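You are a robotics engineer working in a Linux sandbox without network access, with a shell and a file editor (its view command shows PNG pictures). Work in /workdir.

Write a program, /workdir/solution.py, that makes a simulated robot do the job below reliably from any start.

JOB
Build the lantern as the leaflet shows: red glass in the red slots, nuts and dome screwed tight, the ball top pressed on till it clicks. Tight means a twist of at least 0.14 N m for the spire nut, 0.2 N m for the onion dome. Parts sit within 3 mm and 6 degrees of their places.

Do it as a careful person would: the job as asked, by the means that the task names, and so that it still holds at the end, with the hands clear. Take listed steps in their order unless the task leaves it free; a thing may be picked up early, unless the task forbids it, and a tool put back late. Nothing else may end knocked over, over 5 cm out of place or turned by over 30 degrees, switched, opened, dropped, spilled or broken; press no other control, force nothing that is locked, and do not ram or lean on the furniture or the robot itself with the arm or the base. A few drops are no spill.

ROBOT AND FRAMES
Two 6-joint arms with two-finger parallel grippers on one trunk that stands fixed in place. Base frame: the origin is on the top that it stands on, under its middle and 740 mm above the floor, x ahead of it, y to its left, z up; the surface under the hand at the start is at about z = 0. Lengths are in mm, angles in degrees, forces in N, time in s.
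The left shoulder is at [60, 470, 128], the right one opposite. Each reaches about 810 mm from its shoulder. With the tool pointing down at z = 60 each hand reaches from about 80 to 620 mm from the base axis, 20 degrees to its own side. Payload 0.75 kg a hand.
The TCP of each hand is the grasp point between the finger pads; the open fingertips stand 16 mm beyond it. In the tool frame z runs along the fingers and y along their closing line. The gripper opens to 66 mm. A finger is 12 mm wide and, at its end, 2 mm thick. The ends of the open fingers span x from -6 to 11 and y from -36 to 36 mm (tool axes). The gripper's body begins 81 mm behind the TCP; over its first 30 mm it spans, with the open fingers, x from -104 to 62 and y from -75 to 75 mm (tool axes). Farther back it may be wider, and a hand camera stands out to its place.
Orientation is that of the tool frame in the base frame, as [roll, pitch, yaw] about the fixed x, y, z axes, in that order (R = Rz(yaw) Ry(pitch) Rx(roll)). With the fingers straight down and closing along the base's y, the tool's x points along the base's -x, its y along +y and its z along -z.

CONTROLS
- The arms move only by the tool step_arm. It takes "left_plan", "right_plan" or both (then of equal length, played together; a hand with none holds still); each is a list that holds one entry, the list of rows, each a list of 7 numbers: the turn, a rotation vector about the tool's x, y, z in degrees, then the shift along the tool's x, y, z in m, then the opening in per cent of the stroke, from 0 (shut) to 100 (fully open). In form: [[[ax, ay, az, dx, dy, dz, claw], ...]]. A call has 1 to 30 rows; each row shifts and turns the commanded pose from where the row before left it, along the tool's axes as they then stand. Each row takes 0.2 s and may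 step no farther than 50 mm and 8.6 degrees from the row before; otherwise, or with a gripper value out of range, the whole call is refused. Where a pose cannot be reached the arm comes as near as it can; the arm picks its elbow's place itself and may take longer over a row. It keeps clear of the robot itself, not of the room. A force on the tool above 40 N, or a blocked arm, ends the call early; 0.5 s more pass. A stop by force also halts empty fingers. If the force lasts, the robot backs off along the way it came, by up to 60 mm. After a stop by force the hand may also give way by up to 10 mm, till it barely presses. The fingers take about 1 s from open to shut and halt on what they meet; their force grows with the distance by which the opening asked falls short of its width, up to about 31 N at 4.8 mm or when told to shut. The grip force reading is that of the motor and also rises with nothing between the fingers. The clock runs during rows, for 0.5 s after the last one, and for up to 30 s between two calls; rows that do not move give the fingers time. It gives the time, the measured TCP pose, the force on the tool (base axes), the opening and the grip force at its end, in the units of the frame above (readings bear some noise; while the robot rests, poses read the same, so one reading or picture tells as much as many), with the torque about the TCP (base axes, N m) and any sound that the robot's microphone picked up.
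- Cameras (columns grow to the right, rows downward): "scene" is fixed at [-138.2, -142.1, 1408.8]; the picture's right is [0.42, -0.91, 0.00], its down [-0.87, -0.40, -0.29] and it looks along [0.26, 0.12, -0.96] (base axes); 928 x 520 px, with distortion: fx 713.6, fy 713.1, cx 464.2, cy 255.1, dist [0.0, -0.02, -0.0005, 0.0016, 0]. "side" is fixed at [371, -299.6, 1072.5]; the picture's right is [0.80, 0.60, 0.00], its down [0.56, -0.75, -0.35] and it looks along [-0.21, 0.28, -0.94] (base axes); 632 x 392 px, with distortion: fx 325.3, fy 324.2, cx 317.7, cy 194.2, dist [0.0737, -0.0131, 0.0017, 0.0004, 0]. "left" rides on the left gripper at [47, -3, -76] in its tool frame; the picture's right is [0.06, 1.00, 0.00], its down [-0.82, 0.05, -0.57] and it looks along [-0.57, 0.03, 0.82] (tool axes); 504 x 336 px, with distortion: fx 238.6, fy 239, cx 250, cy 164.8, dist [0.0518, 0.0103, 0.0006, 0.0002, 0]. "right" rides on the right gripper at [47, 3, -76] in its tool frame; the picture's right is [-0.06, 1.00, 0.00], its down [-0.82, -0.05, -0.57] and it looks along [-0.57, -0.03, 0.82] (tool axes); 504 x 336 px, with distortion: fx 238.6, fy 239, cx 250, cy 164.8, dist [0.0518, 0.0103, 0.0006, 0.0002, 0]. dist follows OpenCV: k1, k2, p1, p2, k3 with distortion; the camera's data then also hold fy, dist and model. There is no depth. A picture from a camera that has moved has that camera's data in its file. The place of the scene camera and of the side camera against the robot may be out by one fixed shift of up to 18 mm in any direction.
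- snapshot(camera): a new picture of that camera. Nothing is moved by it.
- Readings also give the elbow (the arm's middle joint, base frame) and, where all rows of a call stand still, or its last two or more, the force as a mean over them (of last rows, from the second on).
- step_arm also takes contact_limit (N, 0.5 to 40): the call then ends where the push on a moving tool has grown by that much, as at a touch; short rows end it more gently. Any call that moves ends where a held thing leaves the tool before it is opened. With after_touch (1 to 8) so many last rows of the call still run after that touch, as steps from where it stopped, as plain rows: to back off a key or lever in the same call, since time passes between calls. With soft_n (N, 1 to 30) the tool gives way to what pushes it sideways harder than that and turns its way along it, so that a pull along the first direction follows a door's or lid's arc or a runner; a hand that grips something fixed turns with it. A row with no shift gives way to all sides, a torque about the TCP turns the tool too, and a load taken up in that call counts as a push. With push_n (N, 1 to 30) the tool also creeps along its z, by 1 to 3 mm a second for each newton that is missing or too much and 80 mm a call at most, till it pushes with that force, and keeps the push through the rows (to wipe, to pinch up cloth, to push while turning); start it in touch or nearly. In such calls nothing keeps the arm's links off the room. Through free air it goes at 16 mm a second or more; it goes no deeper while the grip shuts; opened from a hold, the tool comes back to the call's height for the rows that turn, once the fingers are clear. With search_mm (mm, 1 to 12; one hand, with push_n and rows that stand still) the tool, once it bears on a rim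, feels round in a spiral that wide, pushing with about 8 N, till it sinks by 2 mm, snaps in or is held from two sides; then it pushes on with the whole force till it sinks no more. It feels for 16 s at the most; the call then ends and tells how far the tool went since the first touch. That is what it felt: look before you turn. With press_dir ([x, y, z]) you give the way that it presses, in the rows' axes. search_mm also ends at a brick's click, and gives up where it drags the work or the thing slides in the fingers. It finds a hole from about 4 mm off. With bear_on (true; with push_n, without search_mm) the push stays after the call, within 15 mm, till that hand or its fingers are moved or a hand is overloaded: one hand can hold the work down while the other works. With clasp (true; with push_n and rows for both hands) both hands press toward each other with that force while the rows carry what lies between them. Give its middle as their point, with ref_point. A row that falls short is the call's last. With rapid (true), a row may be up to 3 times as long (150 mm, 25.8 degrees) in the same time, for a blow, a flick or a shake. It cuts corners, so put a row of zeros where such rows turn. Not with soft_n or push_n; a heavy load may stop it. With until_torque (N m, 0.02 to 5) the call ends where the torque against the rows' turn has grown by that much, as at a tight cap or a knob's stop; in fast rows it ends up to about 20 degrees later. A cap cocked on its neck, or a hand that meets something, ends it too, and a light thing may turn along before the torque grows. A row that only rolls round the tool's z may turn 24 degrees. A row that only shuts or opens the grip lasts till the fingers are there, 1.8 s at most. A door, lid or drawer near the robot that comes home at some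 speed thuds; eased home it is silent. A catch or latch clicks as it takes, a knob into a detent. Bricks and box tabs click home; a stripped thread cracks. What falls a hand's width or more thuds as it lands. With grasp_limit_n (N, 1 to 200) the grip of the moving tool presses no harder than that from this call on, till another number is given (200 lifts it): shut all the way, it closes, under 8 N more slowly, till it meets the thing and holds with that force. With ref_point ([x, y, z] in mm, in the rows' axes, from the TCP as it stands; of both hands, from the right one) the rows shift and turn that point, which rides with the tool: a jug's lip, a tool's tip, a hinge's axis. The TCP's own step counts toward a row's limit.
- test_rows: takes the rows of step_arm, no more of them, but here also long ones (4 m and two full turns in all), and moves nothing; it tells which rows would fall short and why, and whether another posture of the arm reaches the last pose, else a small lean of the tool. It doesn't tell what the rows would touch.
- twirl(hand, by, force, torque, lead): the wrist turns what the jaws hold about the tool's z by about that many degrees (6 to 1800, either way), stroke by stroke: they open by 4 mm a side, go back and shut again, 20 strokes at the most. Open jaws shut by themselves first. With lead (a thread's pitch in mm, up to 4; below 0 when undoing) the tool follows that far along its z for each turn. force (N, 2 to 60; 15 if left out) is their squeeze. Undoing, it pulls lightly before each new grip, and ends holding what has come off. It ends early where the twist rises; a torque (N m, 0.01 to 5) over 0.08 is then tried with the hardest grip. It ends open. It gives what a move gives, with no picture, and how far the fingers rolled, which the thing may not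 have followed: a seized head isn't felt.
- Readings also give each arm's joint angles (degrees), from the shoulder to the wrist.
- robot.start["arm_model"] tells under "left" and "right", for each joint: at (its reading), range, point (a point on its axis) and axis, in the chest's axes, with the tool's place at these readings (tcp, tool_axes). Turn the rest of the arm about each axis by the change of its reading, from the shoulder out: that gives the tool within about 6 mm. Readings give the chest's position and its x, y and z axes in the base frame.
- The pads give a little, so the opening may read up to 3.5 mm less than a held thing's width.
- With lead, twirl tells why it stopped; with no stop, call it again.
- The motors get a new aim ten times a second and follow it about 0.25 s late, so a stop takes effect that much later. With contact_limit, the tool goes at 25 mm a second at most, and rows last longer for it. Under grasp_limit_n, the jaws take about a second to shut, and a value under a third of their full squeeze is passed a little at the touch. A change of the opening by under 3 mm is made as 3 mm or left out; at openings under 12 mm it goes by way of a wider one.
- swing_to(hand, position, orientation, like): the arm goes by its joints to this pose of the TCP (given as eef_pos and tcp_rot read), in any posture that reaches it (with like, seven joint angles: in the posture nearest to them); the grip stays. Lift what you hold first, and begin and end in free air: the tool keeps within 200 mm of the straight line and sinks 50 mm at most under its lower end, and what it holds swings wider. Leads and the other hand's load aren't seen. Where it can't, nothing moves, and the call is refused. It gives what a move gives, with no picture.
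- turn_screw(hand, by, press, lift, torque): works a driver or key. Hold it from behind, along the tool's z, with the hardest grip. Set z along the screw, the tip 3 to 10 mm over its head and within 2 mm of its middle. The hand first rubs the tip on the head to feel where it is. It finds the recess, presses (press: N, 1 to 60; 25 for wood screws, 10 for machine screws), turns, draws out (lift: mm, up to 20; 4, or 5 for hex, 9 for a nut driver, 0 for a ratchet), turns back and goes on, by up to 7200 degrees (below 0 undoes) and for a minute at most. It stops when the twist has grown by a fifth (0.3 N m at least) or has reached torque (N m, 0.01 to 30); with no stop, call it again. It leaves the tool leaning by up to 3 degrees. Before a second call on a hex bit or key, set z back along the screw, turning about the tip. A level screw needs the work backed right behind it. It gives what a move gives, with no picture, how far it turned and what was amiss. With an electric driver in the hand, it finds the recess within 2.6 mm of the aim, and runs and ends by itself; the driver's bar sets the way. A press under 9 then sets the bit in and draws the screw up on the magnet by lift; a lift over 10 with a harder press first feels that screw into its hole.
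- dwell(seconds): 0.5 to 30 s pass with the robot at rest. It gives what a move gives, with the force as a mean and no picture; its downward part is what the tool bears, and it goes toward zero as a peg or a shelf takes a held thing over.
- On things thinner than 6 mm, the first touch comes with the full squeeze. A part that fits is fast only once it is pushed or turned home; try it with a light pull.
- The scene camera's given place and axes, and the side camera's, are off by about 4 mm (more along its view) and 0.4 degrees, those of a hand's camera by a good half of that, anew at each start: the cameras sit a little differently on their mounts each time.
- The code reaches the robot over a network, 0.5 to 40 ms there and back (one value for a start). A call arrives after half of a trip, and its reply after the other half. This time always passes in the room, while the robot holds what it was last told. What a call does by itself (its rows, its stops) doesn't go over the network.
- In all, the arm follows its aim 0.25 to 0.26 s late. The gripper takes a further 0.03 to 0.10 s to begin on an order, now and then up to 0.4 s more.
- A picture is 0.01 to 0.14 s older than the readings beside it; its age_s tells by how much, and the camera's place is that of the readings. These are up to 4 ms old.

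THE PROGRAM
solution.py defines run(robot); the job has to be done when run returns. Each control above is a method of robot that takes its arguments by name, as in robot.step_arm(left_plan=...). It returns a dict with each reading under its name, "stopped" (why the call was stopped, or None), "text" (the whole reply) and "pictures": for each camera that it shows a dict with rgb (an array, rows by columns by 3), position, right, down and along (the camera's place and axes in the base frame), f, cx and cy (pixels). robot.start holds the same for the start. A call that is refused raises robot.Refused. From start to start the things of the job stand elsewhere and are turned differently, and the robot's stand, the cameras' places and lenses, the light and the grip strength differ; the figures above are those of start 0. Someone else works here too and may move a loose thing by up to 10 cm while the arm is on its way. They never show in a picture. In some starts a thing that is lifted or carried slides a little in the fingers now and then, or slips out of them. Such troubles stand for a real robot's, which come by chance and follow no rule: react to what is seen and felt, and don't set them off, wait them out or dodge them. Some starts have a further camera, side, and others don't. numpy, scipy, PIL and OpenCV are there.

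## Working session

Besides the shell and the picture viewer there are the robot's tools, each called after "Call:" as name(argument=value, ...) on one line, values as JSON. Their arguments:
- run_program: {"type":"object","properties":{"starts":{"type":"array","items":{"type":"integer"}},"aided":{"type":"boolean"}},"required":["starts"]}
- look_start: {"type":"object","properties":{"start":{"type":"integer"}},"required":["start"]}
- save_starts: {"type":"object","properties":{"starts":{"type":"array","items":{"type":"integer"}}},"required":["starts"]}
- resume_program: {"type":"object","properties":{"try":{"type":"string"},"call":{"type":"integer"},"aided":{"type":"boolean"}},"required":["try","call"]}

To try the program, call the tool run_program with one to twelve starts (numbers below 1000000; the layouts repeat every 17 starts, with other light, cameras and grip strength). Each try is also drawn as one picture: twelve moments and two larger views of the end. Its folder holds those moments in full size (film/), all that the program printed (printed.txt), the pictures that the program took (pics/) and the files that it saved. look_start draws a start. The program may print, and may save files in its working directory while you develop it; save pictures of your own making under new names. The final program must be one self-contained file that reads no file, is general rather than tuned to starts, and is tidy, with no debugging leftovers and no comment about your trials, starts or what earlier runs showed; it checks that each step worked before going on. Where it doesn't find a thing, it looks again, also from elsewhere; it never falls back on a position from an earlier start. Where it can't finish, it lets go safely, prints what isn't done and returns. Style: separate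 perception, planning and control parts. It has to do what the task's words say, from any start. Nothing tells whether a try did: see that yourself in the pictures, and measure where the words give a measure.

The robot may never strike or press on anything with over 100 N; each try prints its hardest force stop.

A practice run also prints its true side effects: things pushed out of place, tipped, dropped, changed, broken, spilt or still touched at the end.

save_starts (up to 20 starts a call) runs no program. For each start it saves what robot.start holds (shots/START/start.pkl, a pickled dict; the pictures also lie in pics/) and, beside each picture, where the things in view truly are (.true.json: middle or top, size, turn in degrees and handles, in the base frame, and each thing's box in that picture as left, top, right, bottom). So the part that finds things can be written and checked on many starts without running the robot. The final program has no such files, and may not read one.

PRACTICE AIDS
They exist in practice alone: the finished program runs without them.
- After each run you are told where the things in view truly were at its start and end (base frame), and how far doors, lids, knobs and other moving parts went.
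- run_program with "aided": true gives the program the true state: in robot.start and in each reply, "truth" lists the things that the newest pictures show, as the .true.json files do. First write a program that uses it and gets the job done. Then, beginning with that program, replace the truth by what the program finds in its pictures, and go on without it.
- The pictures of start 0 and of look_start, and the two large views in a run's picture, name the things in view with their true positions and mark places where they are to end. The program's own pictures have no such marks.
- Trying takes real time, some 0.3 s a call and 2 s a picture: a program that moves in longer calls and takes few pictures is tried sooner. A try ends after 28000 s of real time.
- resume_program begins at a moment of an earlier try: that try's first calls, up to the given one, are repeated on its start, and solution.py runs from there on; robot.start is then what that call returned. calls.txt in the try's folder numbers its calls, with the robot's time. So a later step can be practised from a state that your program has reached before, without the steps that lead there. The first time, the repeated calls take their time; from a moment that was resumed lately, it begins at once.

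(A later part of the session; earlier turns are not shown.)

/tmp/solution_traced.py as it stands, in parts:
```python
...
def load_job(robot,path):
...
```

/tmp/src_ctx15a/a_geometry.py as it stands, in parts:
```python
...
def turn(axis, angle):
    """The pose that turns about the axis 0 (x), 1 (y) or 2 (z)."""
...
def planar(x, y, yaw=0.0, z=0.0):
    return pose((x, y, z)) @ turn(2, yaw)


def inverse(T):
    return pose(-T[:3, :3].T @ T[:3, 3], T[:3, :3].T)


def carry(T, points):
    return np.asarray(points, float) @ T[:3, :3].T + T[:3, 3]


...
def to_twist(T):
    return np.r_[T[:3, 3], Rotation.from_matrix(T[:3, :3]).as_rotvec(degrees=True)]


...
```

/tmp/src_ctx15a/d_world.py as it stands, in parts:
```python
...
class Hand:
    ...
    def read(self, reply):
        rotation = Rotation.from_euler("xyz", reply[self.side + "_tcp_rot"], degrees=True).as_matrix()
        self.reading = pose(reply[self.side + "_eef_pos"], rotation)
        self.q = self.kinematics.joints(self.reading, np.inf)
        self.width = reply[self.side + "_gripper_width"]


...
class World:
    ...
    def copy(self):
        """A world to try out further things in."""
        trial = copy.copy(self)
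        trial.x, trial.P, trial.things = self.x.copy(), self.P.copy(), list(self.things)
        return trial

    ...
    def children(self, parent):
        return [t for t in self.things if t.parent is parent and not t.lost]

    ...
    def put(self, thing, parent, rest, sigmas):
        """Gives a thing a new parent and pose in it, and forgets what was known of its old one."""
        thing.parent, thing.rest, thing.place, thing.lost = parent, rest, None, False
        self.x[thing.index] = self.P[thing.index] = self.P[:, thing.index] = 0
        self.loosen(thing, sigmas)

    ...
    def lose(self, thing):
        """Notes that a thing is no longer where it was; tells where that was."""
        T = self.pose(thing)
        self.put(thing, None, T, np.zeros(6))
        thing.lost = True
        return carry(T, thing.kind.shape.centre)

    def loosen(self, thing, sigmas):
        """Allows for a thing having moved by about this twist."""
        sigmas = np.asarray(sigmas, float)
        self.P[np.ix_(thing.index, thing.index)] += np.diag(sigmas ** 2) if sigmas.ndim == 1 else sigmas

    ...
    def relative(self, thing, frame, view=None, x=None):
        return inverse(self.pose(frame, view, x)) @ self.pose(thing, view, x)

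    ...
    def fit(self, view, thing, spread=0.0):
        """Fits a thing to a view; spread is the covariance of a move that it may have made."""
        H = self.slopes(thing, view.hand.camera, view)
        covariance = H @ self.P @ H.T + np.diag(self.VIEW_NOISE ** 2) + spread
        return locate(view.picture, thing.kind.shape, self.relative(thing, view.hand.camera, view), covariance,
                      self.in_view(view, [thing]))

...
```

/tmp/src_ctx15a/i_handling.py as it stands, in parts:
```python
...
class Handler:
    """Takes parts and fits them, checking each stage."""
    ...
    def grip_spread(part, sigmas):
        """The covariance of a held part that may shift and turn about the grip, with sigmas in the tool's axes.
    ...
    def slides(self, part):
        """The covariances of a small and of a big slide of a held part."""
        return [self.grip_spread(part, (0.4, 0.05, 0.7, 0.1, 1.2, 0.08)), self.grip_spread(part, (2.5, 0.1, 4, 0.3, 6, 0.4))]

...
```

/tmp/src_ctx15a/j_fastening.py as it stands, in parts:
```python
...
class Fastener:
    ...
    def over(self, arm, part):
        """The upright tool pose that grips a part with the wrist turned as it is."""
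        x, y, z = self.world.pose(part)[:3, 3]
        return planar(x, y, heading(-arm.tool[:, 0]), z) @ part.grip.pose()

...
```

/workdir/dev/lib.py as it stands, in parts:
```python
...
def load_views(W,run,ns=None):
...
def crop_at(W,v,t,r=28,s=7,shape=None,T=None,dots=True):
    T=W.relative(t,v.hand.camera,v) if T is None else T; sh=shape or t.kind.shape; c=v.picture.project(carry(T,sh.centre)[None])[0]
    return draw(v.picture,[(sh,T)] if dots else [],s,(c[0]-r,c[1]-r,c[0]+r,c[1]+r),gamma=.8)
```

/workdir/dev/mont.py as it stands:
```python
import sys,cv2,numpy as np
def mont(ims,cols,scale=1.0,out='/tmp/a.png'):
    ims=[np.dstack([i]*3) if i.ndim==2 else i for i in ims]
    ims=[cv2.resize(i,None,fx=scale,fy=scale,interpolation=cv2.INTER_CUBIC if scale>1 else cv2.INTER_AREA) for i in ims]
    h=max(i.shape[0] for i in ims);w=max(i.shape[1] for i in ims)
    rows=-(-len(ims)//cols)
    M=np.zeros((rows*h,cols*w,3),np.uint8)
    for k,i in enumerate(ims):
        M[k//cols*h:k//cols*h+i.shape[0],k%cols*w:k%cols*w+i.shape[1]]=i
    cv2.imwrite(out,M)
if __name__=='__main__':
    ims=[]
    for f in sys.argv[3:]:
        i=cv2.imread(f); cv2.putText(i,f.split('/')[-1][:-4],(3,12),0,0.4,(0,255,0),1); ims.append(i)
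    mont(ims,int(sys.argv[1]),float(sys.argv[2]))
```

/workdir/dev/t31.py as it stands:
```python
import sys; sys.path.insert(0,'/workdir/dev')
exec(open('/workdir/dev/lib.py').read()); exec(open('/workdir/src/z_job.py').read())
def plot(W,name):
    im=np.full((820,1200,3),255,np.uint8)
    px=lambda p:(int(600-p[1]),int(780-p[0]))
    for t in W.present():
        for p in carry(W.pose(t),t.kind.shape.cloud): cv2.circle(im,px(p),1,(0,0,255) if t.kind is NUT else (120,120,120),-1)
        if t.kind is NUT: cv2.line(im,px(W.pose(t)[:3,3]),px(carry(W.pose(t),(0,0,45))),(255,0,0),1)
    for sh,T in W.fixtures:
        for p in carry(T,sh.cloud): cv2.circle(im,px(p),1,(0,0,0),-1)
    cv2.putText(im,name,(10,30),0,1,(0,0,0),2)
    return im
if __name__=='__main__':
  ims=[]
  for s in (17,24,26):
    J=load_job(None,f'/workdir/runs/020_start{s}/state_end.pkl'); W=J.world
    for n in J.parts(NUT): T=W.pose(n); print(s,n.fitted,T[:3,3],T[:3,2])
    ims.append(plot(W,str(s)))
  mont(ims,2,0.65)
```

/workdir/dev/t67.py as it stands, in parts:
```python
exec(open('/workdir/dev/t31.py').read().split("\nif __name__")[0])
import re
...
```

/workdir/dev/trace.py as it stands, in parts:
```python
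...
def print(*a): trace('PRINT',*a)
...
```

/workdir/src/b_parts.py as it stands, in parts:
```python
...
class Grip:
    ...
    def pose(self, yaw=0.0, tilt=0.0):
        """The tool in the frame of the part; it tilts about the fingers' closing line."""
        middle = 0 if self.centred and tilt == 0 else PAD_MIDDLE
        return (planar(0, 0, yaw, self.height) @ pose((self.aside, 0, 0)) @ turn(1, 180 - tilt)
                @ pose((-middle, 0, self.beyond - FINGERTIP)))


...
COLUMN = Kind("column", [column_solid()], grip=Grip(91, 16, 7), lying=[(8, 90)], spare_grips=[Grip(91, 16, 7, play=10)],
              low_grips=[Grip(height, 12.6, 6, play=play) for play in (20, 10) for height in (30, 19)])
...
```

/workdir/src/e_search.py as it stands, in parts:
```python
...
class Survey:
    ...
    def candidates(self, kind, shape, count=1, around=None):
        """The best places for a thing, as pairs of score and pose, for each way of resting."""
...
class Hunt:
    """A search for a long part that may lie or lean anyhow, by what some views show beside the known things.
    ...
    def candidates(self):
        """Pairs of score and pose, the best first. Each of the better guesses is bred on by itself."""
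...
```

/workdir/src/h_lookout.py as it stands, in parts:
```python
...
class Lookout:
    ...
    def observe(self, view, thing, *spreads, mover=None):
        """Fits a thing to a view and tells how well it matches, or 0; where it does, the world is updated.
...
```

```bash
cd /workdir/runs/039_start83; python3 ../../dev/mont.py 4 0.5 f0315_column.jpg f0317_column.jpg f0319_column.jpg f0367_column.jpg f0369_column.jpg f0371_column.jpg f0373_column.jpg f0376_column.jpg f0383_column.jpg f0395_column.jpg f0396_column.jpg f0409_column.jpg; python3 -c "
import cv2; print(cv2.imread('f0315_column.jpg').shape)"
```

```text
(672, 1008, 3)
```

View /tmp/a.png

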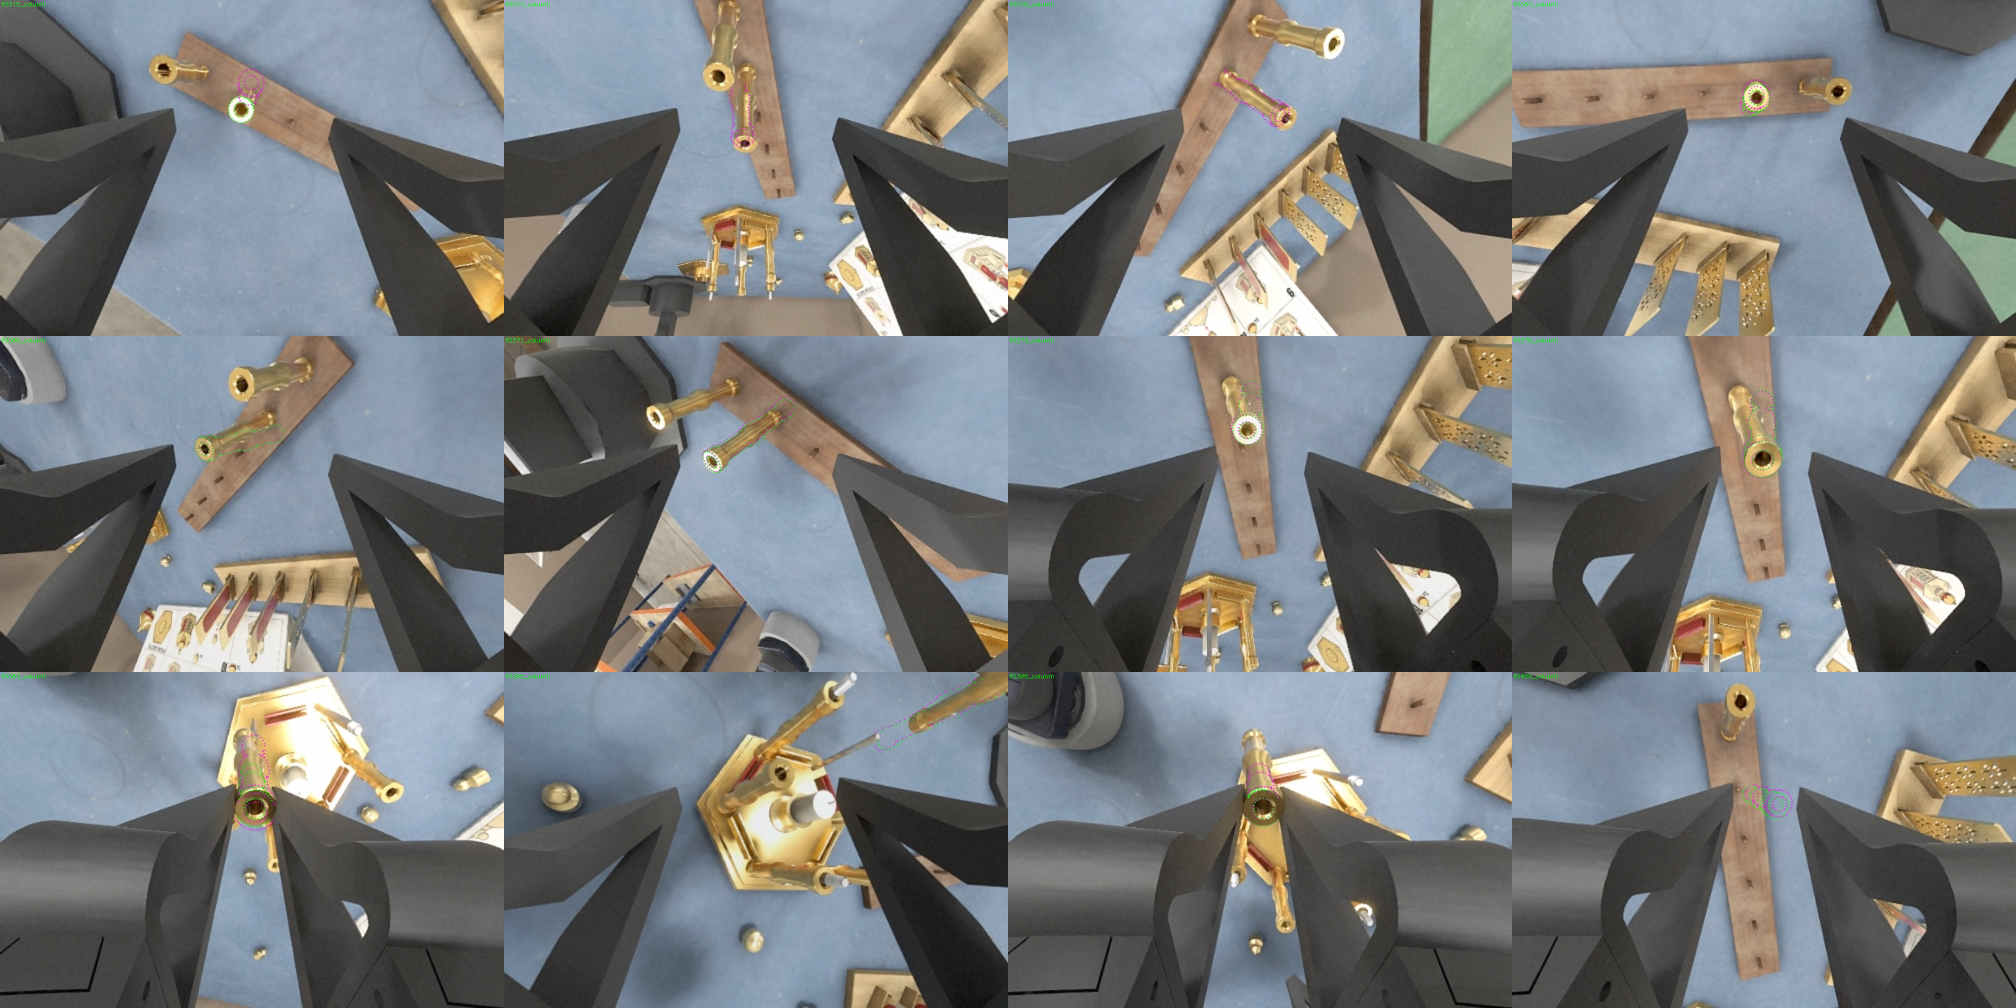

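```bash
cd /workdir; sed -n 95,202p src/c_tracker.py; grep -n "def fit" -A42 src/d_world.py
```

```text
        points = carry(T, rows[:, :3])
        keep = (points[:, 2] > 20) & picture.inside(picture.project(points))
        rows, points = rows[keep], points[keep]
        keep = ~shape.hit(eye, rows[:, :3], 0.997, 0.25) & ~covered(others, points, 0.99, -0.6)
        rows, points = rows[keep], points[keep]
        self.local, self.weight = rows[:, :3], rows[:, 10]
        self.pixels = picture.project(points)
        along = unit(picture.project(points + 0.1 * rows[:, 3:6] @ T[:3, :3].T) - self.pixels)
        out = picture.project(points + 0.1 * rows[:, 6:9] @ T[:3, :3].T) - self.pixels
        normals = along[:, ::-1] * (1, -1)
        self.normals = normals * np.where(np.sum(normals * out, axis=1) < 0, -1, 1)[:, None]
        beside = picture.rays(self.pixels + 2.5 * self.normals)
        self.on_table = (rows[:, 9] > 0) & ~covered([(shape, T)] + others, beside, 2000)
        self.motion = np.stack([(picture.project(carry(T @ from_twist(step), self.local)) - self.pixels) / 0.01
                                for step in 0.01 * np.eye(6)], axis=2)

    def scores(self, twists, blur):
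        """How well the edge points lie on edges of the picture after each of the twists."""
        pick = slice(None, None, max(1, len(self.local) // 250))
        pixels = self.pixels[pick] + np.tensordot(twists, self.motion[pick], (1, 2))
        nx, ny = self.normals[pick].T
        table = 1.5 * self.on_table[pick]
        wanted = np.c_[nx * nx - ny * ny, 2 * nx * ny, nx * table, ny * table] * self.weight[pick, None]
        found = sample(self.picture.edge_map(blur), pixels)
        return found.reshape(len(twists), -1) @ wanted.ravel().astype(np.float32) / self.weight[pick].sum()

    def candidates(self, reach=4.0, step=0.5):
        """For each point, the offsets along its normal at which the picture has an edge, and their strengths."""
        offsets = np.arange(-reach - step, reach + 1.5 * step, step)
        along = self.normals[:, None, ::-1] * (1, -1)
        pixels = self.pixels[:, None] + offsets[None, :, None] * self.normals[:, None]
        gradient = sum(sample(self.picture.gradient(), pixels + k * along) for k in (-1, 0, 1)) / 3
        across, lengthwise = [np.linalg.norm(gradient[..., :3] * d[..., :1] + gradient[..., 3:] * d[..., 1:], axis=2)
                              for d in (self.normals[:, None], along)]
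        left, middle, right = across[:, :-2], across[:, 1:-1], across[:, 2:]
        peak = (middle >= left) & (middle > right)
        places = offsets[1:-1] + step * np.clip((left - right) / (2 * (left + right - 2 * middle) - 1e-6), -0.5, 0.5)
        strength = np.maximum(middle - lengthwise[:, 1:-1] - 2, 0)
        strength = strength / (strength + 10)
        outer, inner = [sample(self.picture.table, pixels[:, 1:-1] + k * self.normals[:, None]) for k in (2, -1.5)]
        strength *= np.where(self.on_table[:, None], 0.35 + 1.3 * np.clip(outer - inner, 0, 1), 1)
        return places, strength * peak


class Fit:
    """A shape's pose in the camera, the information that the picture gave on it, and how well it matches."""

    def __init__(self, T, information, match, count, cost):
        self.T, self.information, self.match, self.count, self.cost = T, information, match, count, cost


def rough_twists(outline, covariance, rng, keep=3):
    """The twists, drawn from the covariance and then bred, that bring the outline best onto edges."""
    root = np.linalg.cholesky(covariance)
    spread = np.sqrt(np.mean(np.sum((outline.motion @ root) ** 2, axis=(1, 2))))
    blur = next(b for b in (1.0, 2.0, 4.0) if spread < 3 * b or b == 4.0)
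    draws, step = 1.3 * rng.standard_normal((2000 if spread > 2 else 300, 6)), 0.45
    draws[0] = 0
    while True:
        for _ in range(2):
            merit = outline.scores(draws @ root.T, blur) - 0.004 * np.sum(draws ** 2, axis=1)
            best = draws[np.argsort(-merit)[:25]]
            draws = np.vstack([best, np.repeat(best, 20, axis=0) + step * rng.standard_normal((500, 6))])
            step *= 0.7
        if blur == 1.0:
            break
        blur /= 2
    chosen = []
    for twist in best @ root.T:
        if all(np.abs(outline.motion @ (twist - other)).mean() > 0.8 for other in chosen):
            chosen.append(twist)
    return chosen[:keep]


def refine(picture, shape, expected, covariance, others, twist):
    """Pulls the outline onto the nearest edges, starting at expected @ twist."""
    stiffness = np.linalg.inv(covariance)
    for widths in ((2.0, 1.5, 1.2, 1.0), (1.0, 0.8, 0.7, 0.7)):
        outline = Outline(picture, shape, expected @ from_twist(twist), others)
        count = len(outline.local)
        if count < 8:
            return None
        places, strengths = outline.candidates()
        slopes = np.einsum("ni,nij->nj", outline.normals, outline.motion)
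        trust = outline.weight * min(1.0, (30 / count) ** 0.7) / 0.5 ** 2
        change = np.zeros(6)
        for width in widths:
            shares = strengths * np.exp(-0.5 * ((places - (slopes @ change)[:, None]) / width) ** 2)
            support = shares.sum(axis=1)
            targets = np.sum(shares * places, axis=1) / (support + 1e-9)
            weights = trust * support / (support + 0.2)
            information = slopes.T @ (slopes * weights[:, None])
            change = np.linalg.solve(information + stiffness, slopes.T @ (weights * targets) - stiffness @ twist)
        twist = to_twist(from_twist(twist) @ from_twist(change))
    match = np.average(np.minimum(shares.max(axis=1) / 0.5, 1), weights=outline.weight)
    return Fit(expected @ from_twist(twist), information, match, count, twist @ stiffness @ twist)


def locate(picture, shape, expected, covariance, others):
    """Fits a shape near its expected pose in the camera; the covariance is that of a twist in its own axes."""
    covariance = covariance + 1e-4 * np.eye(6)
    outline = Outline(picture, shape, expected, others)
    if len(outline.local) < 8:
        return None
    starts = rough_twists(outline, covariance, np.random.default_rng(0))
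    fits = [refine(picture, shape, expected, covariance, others, twist) for twist in starts]
    return max((f for f in fits if f), key=lambda f: f.match - 0.003 * f.cost, default=None)

234:    def fit(self, view, thing, spread=0.0):
235-        """Fits a thing to a view; spread is the covariance of a move that it may have made."""
236-        H = self.slopes(thing, view.hand.camera, view)
237-        covariance = H @ self.P @ H.T + np.diag(self.VIEW_NOISE ** 2) + spread
238-        return locate(view.picture, thing.kind.shape, self.relative(thing, view.hand.camera, view), covariance,
239-                      self.in_view(view, [thing]))
240-
241-    def absorb(self, view, thing, fit):
242-        """Updates the state with a fit."""
243-        H = self.slopes(thing, view.hand.camera, view)
244-        noise = np.diag(self.VIEW_NOISE ** 2)
245-        prior = H @ self.P @ H.T + noise + 1e-4 * np.eye(6)
246-        stiffness = np.linalg.inv(prior)
247-        gain = self.P @ H.T @ stiffness
248-        self.x = self.x + gain @ to_twist(inverse(self.relative(thing, view.hand.camera, view)) @ fit.T)
249-        self.P = self.P - gain @ (prior - np.linalg.inv(stiffness + fit.information)) @ gain.T
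250-        self.P = (self.P + self.P.T) / 2
251-
252-
253-def lineage(node):
254-    return set() if node is None else {node} | lineage(getattr(node, "parent", None))
255-
256-
257-def root_of(node):
258-    """The thing on the table that a node is or stands on; None if there is none."""
259-    return next((thing for thing in lineage(node) if isinstance(thing, Thing) and thing.parent is None), None)
260-
261-
262-def level_spread(T, shift, yaw, height=0.3, lean=0.2):
263-    """The covariance of a thing at T that may lie elsewhere on a level surface."""
264-    R = np.kron(np.eye(2), T[:3, :3])
265-    return R.T @ np.diag(np.square([shift, shift, height, lean, lean, yaw])) @ R
```

```bash
cd /workdir; export OMP_NUM_THREADS=1 OPENBLAS_NUM_THREADS=1; cat > dev/t68.py <<'E'
exec(open('/workdir/dev/t31.py').read().split("\nif __name__")[0])
run='039_start83'
J=load_job(None,f'/workdir/runs/{run}/state_trouble396.pkl'); W=J.world
hand=W.hands['left']; part=W.children(hand)[0]; part.grip=COLUMN.grip
print(part.rest)
V=load_views(W,run,{383,395,396,400}); ims=[]
rest=part.rest.copy()
for n,v in V.items():
    out=[]
    for a in range(-24,25,3):
        T=rest@pose((0,0,91))@pose(rotation=rest[:3,:3].T)@turn(1,a)@pose(rotation=rest[:3,:3])@pose((0,0,-91))
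        W.put(part,hand,T,np.zeros(6))
        f=W.fit(v,part,Handler.grip_spread(part,(1,0.4,1,0.6,1.5,0.3)))
        out.append((f.match if f else 0,a,f))
    print(n,np.array([o[0] for o in out])); print('   ',[o[2].count if o[2] else 0 for o in out])
    W.put(part,hand,rest,np.zeros(6))
    for sp in J.handler.slides(part):
        f=W.fit(v,part,sp); print('   ',f and (round(f.match,2),round(f.cost,1),to_twist(inverse(W.relative(part,v.hand.camera,v))@f.T)))
    b=max(out,key=lambda o:o[0]); ims.append(crop_at(W,v,part,T=b[2].T,r=70,s=3))
mont(ims,4,1)
E
python3 dev/t68.py
```

```text
[[-0.26  0.97  0.    2.93]
 [ 0.97  0.26  0.    0.  ]
 [-0.    0.   -1.   99.39]
 [ 0.    0.    0.    1.  ]]
383 [0.62 0.59 0.61 0.47 0.46 0.44 0.45 0.44 0.67 0.66 0.67 0.55 0.51 0.37 0.36 0.37 0.31]
    [69, 58, 64, 91, 101, 106, 122, 124, 135, 135, 135, 137, 141, 143, 142, 146, 145]
    (np.float64(0.39), np.float64(5.3), array([-0.41,  1.51, -1.39,  0.54,  0.16, -0.  ]))
    (np.float64(0.55), np.float64(10.9), array([  6.18, -22.78,  -7.47, -11.58,  -3.09,   0.03]))
395 [0.31 0.32 0.39 0.48 0.52 0.68 0.72 0.92 0.92 0.93 0.93 0.93 0.93 0.19 0.19 0.05 0.1 ]
    [49, 48, 44, 44, 44, 42, 40, 40, 40, 40, 41, 40, 40, 33, 30, 34, 25]
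    (np.float64(0.43), np.float64(41.6), array([-0.25, -7.07,  1.92, -3.81, -0.92,  0.25]))
    (np.float64(0.89), np.float64(42.0), array([-2.74, -3.88,  8.8 , -3.23,  0.84,  0.14]))
396 [0.56 0.55 0.58 0.44 0.46 0.48 0.42 0.63 0.63 0.62 0.62 0.62 0.53 0.45 0.27 0.22 0.25]
    [64, 59, 62, 83, 94, 99, 113, 133, 131, 130, 130, 132, 128, 133, 144, 142, 142]
    (np.float64(0.37), np.float64(9.4), array([-0.09, -1.41, -1.55, -1.2 , -0.27,  0.01]))
    (np.float64(0.52), np.float64(11.2), array([  5.49, -21.86,  -7.02, -11.24,  -2.66,   0.03]))
400 [0.57 0.57 0.61 0.46 0.43 0.41 0.41 0.63 0.63 0.62 0.62 0.65 0.56 0.51 0.41 0.35 0.34]
    [58, 58, 64, 90, 96, 116, 116, 136, 135, 135, 134, 131, 138, 135, 130, 126, 123]
    (np.float64(0.4), np.float64(9.8), array([-0.21, -1.29, -1.32, -1.13, -0.26,  0.01]))
    (np.float64(0.49), np.float64(32.2), array([-3.05, -0.13,  0.96, -1.28,  1.27,  0.  ]))
```

View /tmp/a.png

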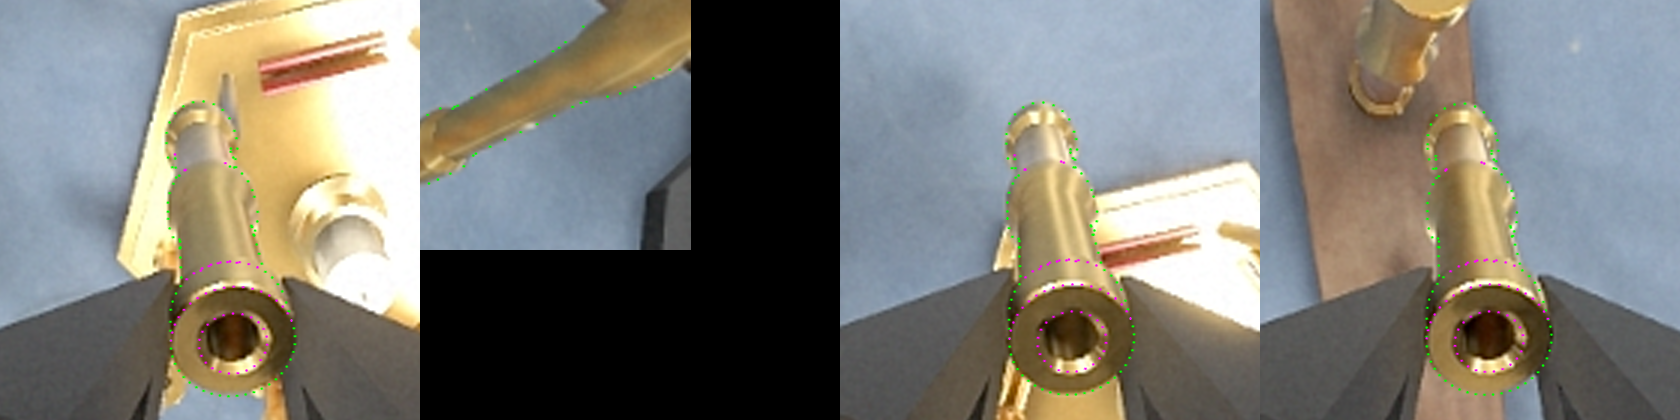

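```bash
cd /workdir; export OMP_NUM_THREADS=1 OPENBLAS_NUM_THREADS=1; cat > dev/t69.py <<'E'
exec(open('/workdir/dev/t31.py').read().split("\nif __name__")[0])
run='039_start83'
J=load_job(None,f'/workdir/runs/{run}/state_trouble396.pkl'); W=J.world
hand=W.hands['left']; part=W.children(hand)[0]; part.grip=COLUMN.grip
V=load_views(W,run,{383,395,396,400}); ims=[]
rest=part.rest.copy()
def d(v,f):
    T=W.relative(v.hand.camera,hand,v)@f.T
    return np.r_[carry(T,(0,0,91))-carry(rest,(0,0,91)),to_twist(pose(rotation=T[:3,:3]@rest[:3,:3].T))[3:]]
for n,v in V.items():
    print(n)
    W.put(part,hand,rest,np.zeros(6))
    for s in ((1,0.4,1,0.6,1.5,0.3),(2,1,2,2,3,0.3)):
        f=W.fit(v,part,Handler.grip_spread(part,s)); print('   ',round(f.match,2),round(f.cost,1),d(v,f))
    W.loosen(part,Handler.grip_spread(part,(0.7, 0.3, 0.7, 0.5, 1.0, 0.3)))
    for sp in J.handler.slides(part):
        f=W.fit(v,part,sp); print('   slides',round(f.match,2),round(f.cost,1),d(v,f))
E
python3 dev/t69.py
```

```text
383
    0.67 42.2 [ 1.16 -0.32  0.7   3.77  1.59  0.01]
    0.67 4.6 [ 1.17 -0.22  0.73  3.95  1.61  0.01]
   slides 0.63 52.4 [ 1.05 -0.34  0.86  3.58  1.38  0.02]
   slides 0.53 10.3 [ -4.62   0.11   9.19   0.27 -12.13  -0.05]
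395
    0.92 41.5 [ 1.84 -1.14 -2.59  3.22  0.95 -0.05]
    0.92 6.9 [ 2.78 -1.11 -1.63  3.57  0.96 -0.01]
   slides 0.92 52.1 [ 1.47 -1.1  -3.1   3.1   0.87 -0.07]
   slides 0.94 30.0 [ 1.89 -0.92 -4.53  2.91 -0.33 -0.06]
396
    0.63 37.0 [ 1.37 -0.23  0.49  3.52  1.26  0.01]
    0.64 4.1 [ 1.27 -0.13  0.65  3.74  1.29  0.  ]
   slides 0.64 50.1 [ 1.32 -0.25  0.57  3.49  1.3   0.01]
   slides 0.62 36.7 [ 1.36 -0.23  0.49  3.51  1.3   0.02]
400
    0.63 28.7 [ 2.18 -0.38 -0.98  2.85  0.12 -0.  ]
    0.68 5.0 [ 2.65 -0.37 -1.8   2.99 -0.1  -0.01]
   slides 0.61 35.4 [ 1.79 -0.39 -0.41  2.78  0.4   0.01]
   slides 0.67 25.5 [ 2.81 -0.45 -2.06  2.78 -0.22 -0.01]
```

```bash
cd /workdir; export OMP_NUM_THREADS=1 OPENBLAS_NUM_THREADS=1; cat > dev/t70.py <<'E'
exec(open('/workdir/dev/t31.py').read().split("\nif __name__")[0])
run='039_start83'
for ns,mid in (({315,317,319},[250.58,321.3,56.5]),({367,369,371},[249.4,321.4,59])):
  for order in (1,-1):
    J=load_job(None,f'/workdir/runs/{run}/state_trouble305.pkl'); W=J.world; L=J.lookout
    hand=W.hands['left']; part=W.children(hand)[0]; W.put(part,None,W.pose(part),np.zeros(6)); W.lose(part)
    close=list(load_views(W,run,ns).values()); mid=np.array(mid)
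    C=Hunt(W,close,COLUMN,(mid[:2]-70,mid[:2]+70)).candidates()
    if order==1:
        for s,T in C[:3]: print('  cand',round(s),T[:3,3],T[:3,2])
    s,T=C[0]
    W.put(part,None,T,(1.5,1.5,1.5,2,2,0))
    m=[L.observe(v,part) for v in close[::order]]; T2=W.pose(part); print(order,np.array(m),T2[:3,3],T2[:3,2])
  top=carry(T,(0,0,96))
  for z in (0,12,16):
    J=load_job(None,f'/workdir/runs/{run}/state_trouble305.pkl'); W=J.world; L=J.lookout
    hand=W.hands['left']; part=W.children(hand)[0]; close=list(load_views(W,run,ns).values())
    W.put(part,None,planar(*top[:2],0,z),(2,2,0.5,0.5,0.5,0))
    m=[L.observe(v,part) for v in close[::-1]]; T2=W.pose(part); print('upright',z,np.array(m),T2[:3,3],T2[:3,2])
E
python3 dev/t70.py
```

```text
  cand 298 [243.   316.1    6.32] [0.18 0.05 0.98]
  cand 298 [245.03 317.11  19.01] [ 0.01 -0.    1.  ]
1 [0.95 0.66 0.7 ] [240.81 314.91  12.19] [0.08 0.03 1.  ]
-1 [0.82 0.67 0.9 ] [242.07 315.4   12.39] [0.07 0.03 1.  ]
upright 0 [0.69 0.   0.  ] [257.48 321.15   0.75] [-0.  0.  1.]
upright 12 [0. 0. 0.] [260.59 321.09  12.  ] [0. 0. 1.]
upright 16 [0. 0. 0.] [260.59 321.09  16.  ] [0. 0. 1.]
  cand 371 [264.33 315.43  19.94] [-0.2   0.02  0.98]
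  cand 367 [246.44 318.43  19.63] [ 0.03 -0.02  1.  ]
1 [0.   0.44 0.62] [263.43 316.67  15.06] [-0.16  0.01  0.99]
-1 [0.65 0.45 0.62] [262.81 316.92  14.29] [-0.16  0.01  0.99]
upright 0 [0.   0.   0.79] [247.35 318.92   0.35] [ 0.01 -0.    1.  ]
upright 12 [0.89 0.63 0.74] [248.41 318.61  12.27] [-0. -0.  1.]
upright 16 [0.89 0.64 0.74] [248.03 318.41  14.4 ] [-0. -0.  1.]
```

```bash
cd /workdir; export OMP_NUM_THREADS=1 OPENBLAS_NUM_THREADS=1; python3 - <<'E'
import pickle,numpy as np
np.set_printoptions(precision=1,suppress=True,linewidth=200)
for n,name,k,o in pickle.load(open('/workdir/runs/039_start83/log.pkl','rb')):
    if 381<=n<=394 and name=='step_arm':
        print(n,list(k),len(list(k.values())[0][0]),np.array(o['left_eef_pos']),np.array(o['left_tcp_rot']),np.array(o['left_joint angles']),np.array(o['left_force']),o['stopped'], o.get('text','')[:0])
E
cat src/g_control.py
```

```text
381 ['left_plan'] 14 [204.2   1.9 216.8] [178.9  -1.6 109. ] [ 73.3  29.9   0.   48.9  -1.1 102.9   2. ] [ 1.7 -5.5  6.9] None 
382 ['left_plan'] 3 [204.2   0.9 198.9] [178.8  -1.9 108.9] [73.3 29.7  0.  52.8 -1.1 99.5  2. ] [  8.3 -27.3   8.2] None 
384 ['left_plan'] 3 [200.7   6.  195.6] [178.8 -15.8 109.5] [ 73.3  44.3   0.   29.   -0.5 122.6   2.4] [ -8.   27.8 -12.4] None 
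385 ['left_plan'] 2 [200.5   7.1 159.6] [178.6 -21.8 109.7] [ 73.2  48.9   0.   28.7  -0.4 124.3   2.4] [ 2.  -6.1  5.7] None 
386 ['left_plan'] 1 [204.3   8.5 164.8] [177.8 -21.2 110. ] [ 73.1  48.5   0.   28.4  -1.3 124.5   2. ] [-0.6  1.5 -9.4] None 
387 ['left_plan'] 1 [204.3   7.7 176. ] [177.5 -19.5 109.8] [ 73.3  47.6   0.   27.4  -1.8 124.6   1.8] [-0.3  0.  -8.3] None 
388 ['left_plan'] 1 [204.6   6.7 178.3] [177.5 -18.8 109.7] [ 73.3  47.3   0.   27.3  -1.8 124.3   1.8] [ 0.   1.  -6.7] None 
389 ['left_plan'] 1 [205.1   5.5 181.1] [177.5 -17.9 109.7] [ 73.3  46.9   0.   27.3  -1.8 123.8   1.8] [  5.2 -16.6   0. ] None 
390 ['left_plan'] 1 [205.2   4.5 182.7] [177.4 -17.4 110.2] [ 73.3  46.9   0.   27.   -1.8 123.7   2.3] [ 2.9 -7.3 -3.9] None 
391 ['left_plan'] 2 [205.   -4.8 197.4] [177.8 -12.  109.8] [ 73.6  44.6   0.   27.4  -1.7 120.1   2.4] [  6.3 -20.8   3.2] None 
392 ['left_plan'] 2 [205.1  -5.1 195.6] [177.8 -11.6 109.8] [ 73.6  43.7   0.   29.4  -1.7 118.7   2.4] [  9.9 -33.6   9.4] None 
393 ['right_plan'] 14 [205.   -4.7 195.8] [177.8 -11.6 109.7] [ 73.6  43.4   0.   29.8  -1.7 118.5   2.4] [  7.6 -27.4   7.2] None 
394 ['left_plan'] 3 [199.2   8.3 189.2] [178.8 -17.8 109.5] [ 73.4  45.3   0.   28.7  -0.4 123.9   2.4] [-0.6  1.9  2.2] None 

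# ======================================================================================
# Control
# ======================================================================================

class Failure(Exception):
    """A step didn't work."""


class DeadEnd(Exception):
    """A step can't work, however often it is tried."""


class NoRoute(DeadEnd):
    """The planner knows no way to bring a part to a place."""


class Arm:
    """Moves one hand to true poses, by way of the estimate of its errors."""

    ROW_SHIFT, ROW_TURN = 42.0, 8.0
    TRIM_GAIN, TRIM_LIMIT = np.array([0.7, 0.7, 0.5, 0.3, 0.3, 0.6]), np.array([8, 8, 10, 1.5, 1.5, 2])
    DROOP, FRICTION = np.array([0, 0.3, 0.34, 0, 0.08, 0]), np.array([0.11, 0.55, 0.42, 0.24, 0.2, 0.14])

    def __init__(self, robot, world, side):
        self.robot, self.world, self.side = robot, world, side
        self.hand = world.hands[side]
        self.kinematics = self.hand.kinematics
        self.opening, self.sounds = FULL_OPENING, ""
        self.command, self.reply = self.hand.reading, robot.start
        self.goal, self.sense, self.trim = self.hand.q, np.zeros(6), np.zeros(6)

    @property
    def tool(self):
        return self.world.pose(self.hand)

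    @property
    def twist(self):
        """The torque against a clockwise turn of the upright tool."""
        return self.reply[self.side + "_wrist_torque"][2]

    @property
    def support(self):
        """The upward force on the tool."""
        return self.reply[self.side + "_force"][2]

    @property
    def lag(self):
        """How far the tool is above where it was sent."""
        return self.hand.reading[2, 3] - self.kinematics.forward(self.goal)[2, 3]

    def note(self, reply):
        self.reply = reply
        self.sounds += str(reply.get("heard", ""))
        for hand in self.world.hands.values():
            hand.read(reply)
        return reply

    def resync(self):
        """Makes the pose that the arm is at its commanded one."""
        self.command, self.goal = self.hand.reading, self.hand.q
        angles = Rotation.from_matrix(self.command[:3, :3]).as_euler("xyz", degrees=True)
        try:
            self.note(self.robot.swing_to(hand=self.side, position=self.command[:3, 3].tolist(), orientation=angles.tolist()))
        except self.robot.Refused as refusal:
            print(f"The {self.side} arm can't be reset here: {refusal}")

    def aim(self, T):
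        """The joints, as the motors read them, that put the tool truly at T."""
        q = self.kinematics.joints(T)
        if q is None:
            raise Failure(f"a pose is out of the {self.side} arm's reach")
        return q - self.world.joint_errors(self.hand, q)

    def send(self, poses, **options):
        """Commands one pose a row; tells whether the arm got to the last. Rows are rounded as the robot rounds them."""
        for first in range(0, len(poses), 30):
            rows = []
            for T in poses[first:first + 30]:
                twist = to_twist(inverse(self.command) @ T)
                shift, rotation = twist[:3].round(1), twist[3:].round(2)
                self.command = self.command @ from_twist(np.r_[shift, rotation])
                rows.append([*rotation.tolist(), *(shift / 1000).tolist(), 100 * self.opening / FULL_OPENING])
            reply = self.note(self.robot.step_arm(**{self.side + "_plan": [rows]}, **options))
            if reply["stopped"] or "out of reach" in reply["text"]:
                print(f"The {self.side} arm stopped: {reply['stopped'] or 'out of reach'}")
                self.resync()
                return False
        return True

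    def play(self, commands, **options):
        """Runs through commanded poses, in as many rows as it takes."""
        poses = [self.command]
        for command in commands:
            twist = to_twist(inverse(poses[-1]) @ command)
            count = 1 + int(max(np.linalg.norm(twist[:3]) / 49, np.linalg.norm(twist[3:]) / 8.5))
            poses += [poses[-1] @ from_twist(twist * k / count) for k in range(1, count + 1)]
        return self.send(poses[1:], **options)

    def led(self, way):
        """Commanded poses for a list of joints; each joint is led by as much as weight and friction hold it back."""
        commands = []
        for q in way:
            self.sense = np.clip(self.sense + (q - self.goal) / 0.15, -1, 1)
            self.goal = q
            lead = self.sense * self.FRICTION - self.DROOP
            load = self.kinematics.sag(q)[0]
            lead[1] += 0.55 * abs(load) * self.sense[1] - 1.35 * load
            commands.append(self.kinematics.forward(np.clip(q + lead, JOINT_LOW - 3, JOINT_HIGH + 3)))
        return commands

    def relax(self):
        """Starts the next move from where the arm is, so that it no longer presses on anything."""
        self.goal, self.trim = self.hand.q, np.zeros(6)

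    def follow(self, path, still=0):
        """Goes along straight lines between sets of true joints."""
        way = [self.hand.q]
        for q in path[1:]:
            start, goal = way[-1], self.aim(self.kinematics.forward(q))
            poses = [self.kinematics.forward(start + share * (goal - start)) for share in np.linspace(0, 1, 9)]
            steps = np.array([to_twist(inverse(a) @ b) for a, b in zip(poses, poses[1:])])
            count = 1 + int(8 * max(np.linalg.norm(steps[:, :3], axis=1).max() / self.ROW_SHIFT,
                                    np.linalg.norm(steps[:, 3:], axis=1).max() / self.ROW_TURN))
            way += [start + (goal - start) * k / count for k in range(1, count + 1)]
        if len(way) > 1:
            way.insert(-1, 0.25 * way[-2] + 0.75 * way[-1])
            self.relax()
            commands = self.led(way[1:])
            if not self.play(commands + commands[-1:] * still):
                raise Failure(f"the {self.side} arm was stopped on its way")

    def travel(self, T, opening=None, still=1):
        """Goes to a pose on a way that is clear of everything."""
        wide = max(self.opening, opening or 0)
        space = Space(self.world, self.hand, self.hand.width if self.world.children(self.hand) else wide)
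        goal = space.joints(T)
        path = None if goal is None else space.path(self.kinematics.joints(self.tool, np.inf), goal)
        if path is None:
            raise Failure(f"the {self.side} arm has no clear way")
        self.opening = opening or self.opening
        if effort(path[0], goal) > 0.5:
            self.world.change_posture(self.hand)
        self.follow(path, still)

    def shift(self, shifts, speed=60.0):
        """Goes straight through poses that are shifted from the present one, as far as the arm reaches."""
        start, space, points = self.tool, Space(self.world, self.hand, self.hand.width), [np.zeros(3)]
        for shift in shifts:
            points += list(np.linspace(points[-1], shift, 2 + int(np.linalg.norm(shift - points[-1]) / speed / 0.2))[1:])
        poses = list(itertools.takewhile(lambda T: space.joints(T) is not None, (pose(p) @ start for p in points[1:])))
        self.relax()
        return not poses or self.play(self.led([self.aim(T) for T in poses]))

    def rise(self, height):
        return self.shift([-height * DOWN])

    def error(self, T, point):
        """How far a point that rides on the tool, and the tool's turn, are from where the pose T has them."""
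        tool = self.tool
        return np.r_[carry(tool, point) - carry(T, point), to_twist(pose(rotation=tool[:3, :3] @ T[:3, :3].T))[3:]]

    def lower(self, T, point, speed=30.0, **options):
        """Goes straight to T, trimmed about a point on the tool by what earlier moves fell short of."""
        centre, start = carry(T, point), self.kinematics.forward(self.goal)
        goal = self.kinematics.forward(self.aim(pose(centre) @ from_twist(self.trim) @ pose(-centre) @ T))
        twist = to_twist(inverse(start) @ goal)
        count = 1 + int(np.linalg.norm(twist[:3]) / speed / 0.2)
        way = [self.kinematics.joints(start @ from_twist(twist * k / count), np.inf) for k in range(1, count + 1)]
        return self.play(self.led(way), **options)

    def settle(self, T, point, heights, tolerance=(np.inf, np.inf, np.inf)):
        """Comes down over T through these heights, trimming away the error of the point at each.

        It goes on in a few small steps till the errors sideways, in height and in yaw are within the tolerance.
        Tells whether the way down was free.
        """
        for k, height in enumerate([*heights, *(heights[-1] - 0.4 * np.arange(1, 5))]):
            lag = self.lag
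            if not self.lower(lifted(T, height), point):
                raise Failure(f"the {self.side} arm was stopped on its way down")
            error = self.error(lifted(T, max(height, heights[-1])), point)
            trace("settle", height, error, self.trim)
            if error[2] > 8 and self.lag > lag + 2.5:
                return False
            if k >= len(heights) - 1 and np.all(np.abs([np.hypot(*error[:2]), error[2], error[5]]) < tolerance):
                break
            self.trim = np.clip(self.trim - error * self.TRIM_GAIN, -self.TRIM_LIMIT, self.TRIM_LIMIT)
        return True

    def grip(self, opening):
        self.opening = opening
        if not self.play([self.command] * (1 if opening else 2)):
            self.play([self.command] * 2)

    def release(self, grip):
        """Stops pressing and opens just enough to be clear of a part."""
        self.relax()
        self.opening = min(max(grip.release, 0 if self.opening else self.hand.width + 8), FULL_OPENING)
        self.play(self.led([self.goal] * 3))

    def push(self, force, shift=None):
        """Pushes straight down for two seconds, and then along a level shift if one is given."""
        shifts = [np.zeros(3)] * 10 + ([] if shift is None else list(np.outer(np.linspace(0.05, 1, 20), shift)))
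        if self.send([pose(s) @ self.command for s in shifts], push_n=force, press_dir=(DOWN @ self.tool[:3, :3]).tolist()):
            self.resync()

    def roll(self, angle):
        """Turns the wrist's last joint to this angle."""
        change = angle - self.kinematics.joints(self.command, np.inf)[5]
        self.goal = np.r_[self.goal[:5], angle]
        steps = np.linspace(0, change, 2 + int(abs(change) / 23.5))[1:]
        if not self.send([self.command @ turn(2, step) for step in steps]):
            raise Failure(f"the {self.side} wrist was stopped")

    def view(self):
        return View(self.world.hands.values(), self.hand, self.robot.snapshot(camera=self.side)["pictures"][self.side])
```

```bash
cd /workdir; export OMP_NUM_THREADS=1 OPENBLAS_NUM_THREADS=1; python3 - <<'E'
import pickle,numpy as np,glob
np.set_printoptions(precision=1,suppress=True,linewidth=200)
LOW = np.array([-140, -45, 19, -110, 10, -171]);HIGH = np.array([140, 79, 150, 110, 122, 171])
for d in sorted(glob.glob('/workdir/runs/03[679]_start*')):
    out=[]
    for n,name,k,o in pickle.load(open(d+'/log.pkl','rb')):
        if name!='step_arm': continue
        s='left' if 'left_plan' in k else 'right'
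        q=np.delete(np.array(o[s+'_joint angles']),2); over=np.maximum(LOW-q,q-HIGH)
        if over.max()>1.0: out.append(f'{n}:j{over.argmax()}{over.max():+.1f}')
    if out: print(d[-11:],len(out),' '.join(out[:14]))
E
```

```text
037_start68 8 739:j2+1.7 741:j2+1.9 755:j2+1.7 757:j2+1.8 815:j2+1.7 817:j2+1.8 831:j2+1.7 833:j2+1.8
037_start73 1 1017:j2+3.0
039_start83 15 330:j1+2.2 385:j4+2.3 386:j4+2.5 387:j4+2.6 388:j4+2.3 389:j4+1.8 390:j4+1.7 394:j4+1.9 593:j2+1.3 595:j2+1.7 596:j2+1.8 597:j2+1.8 598:j2+1.5 599:j2+1.5
```

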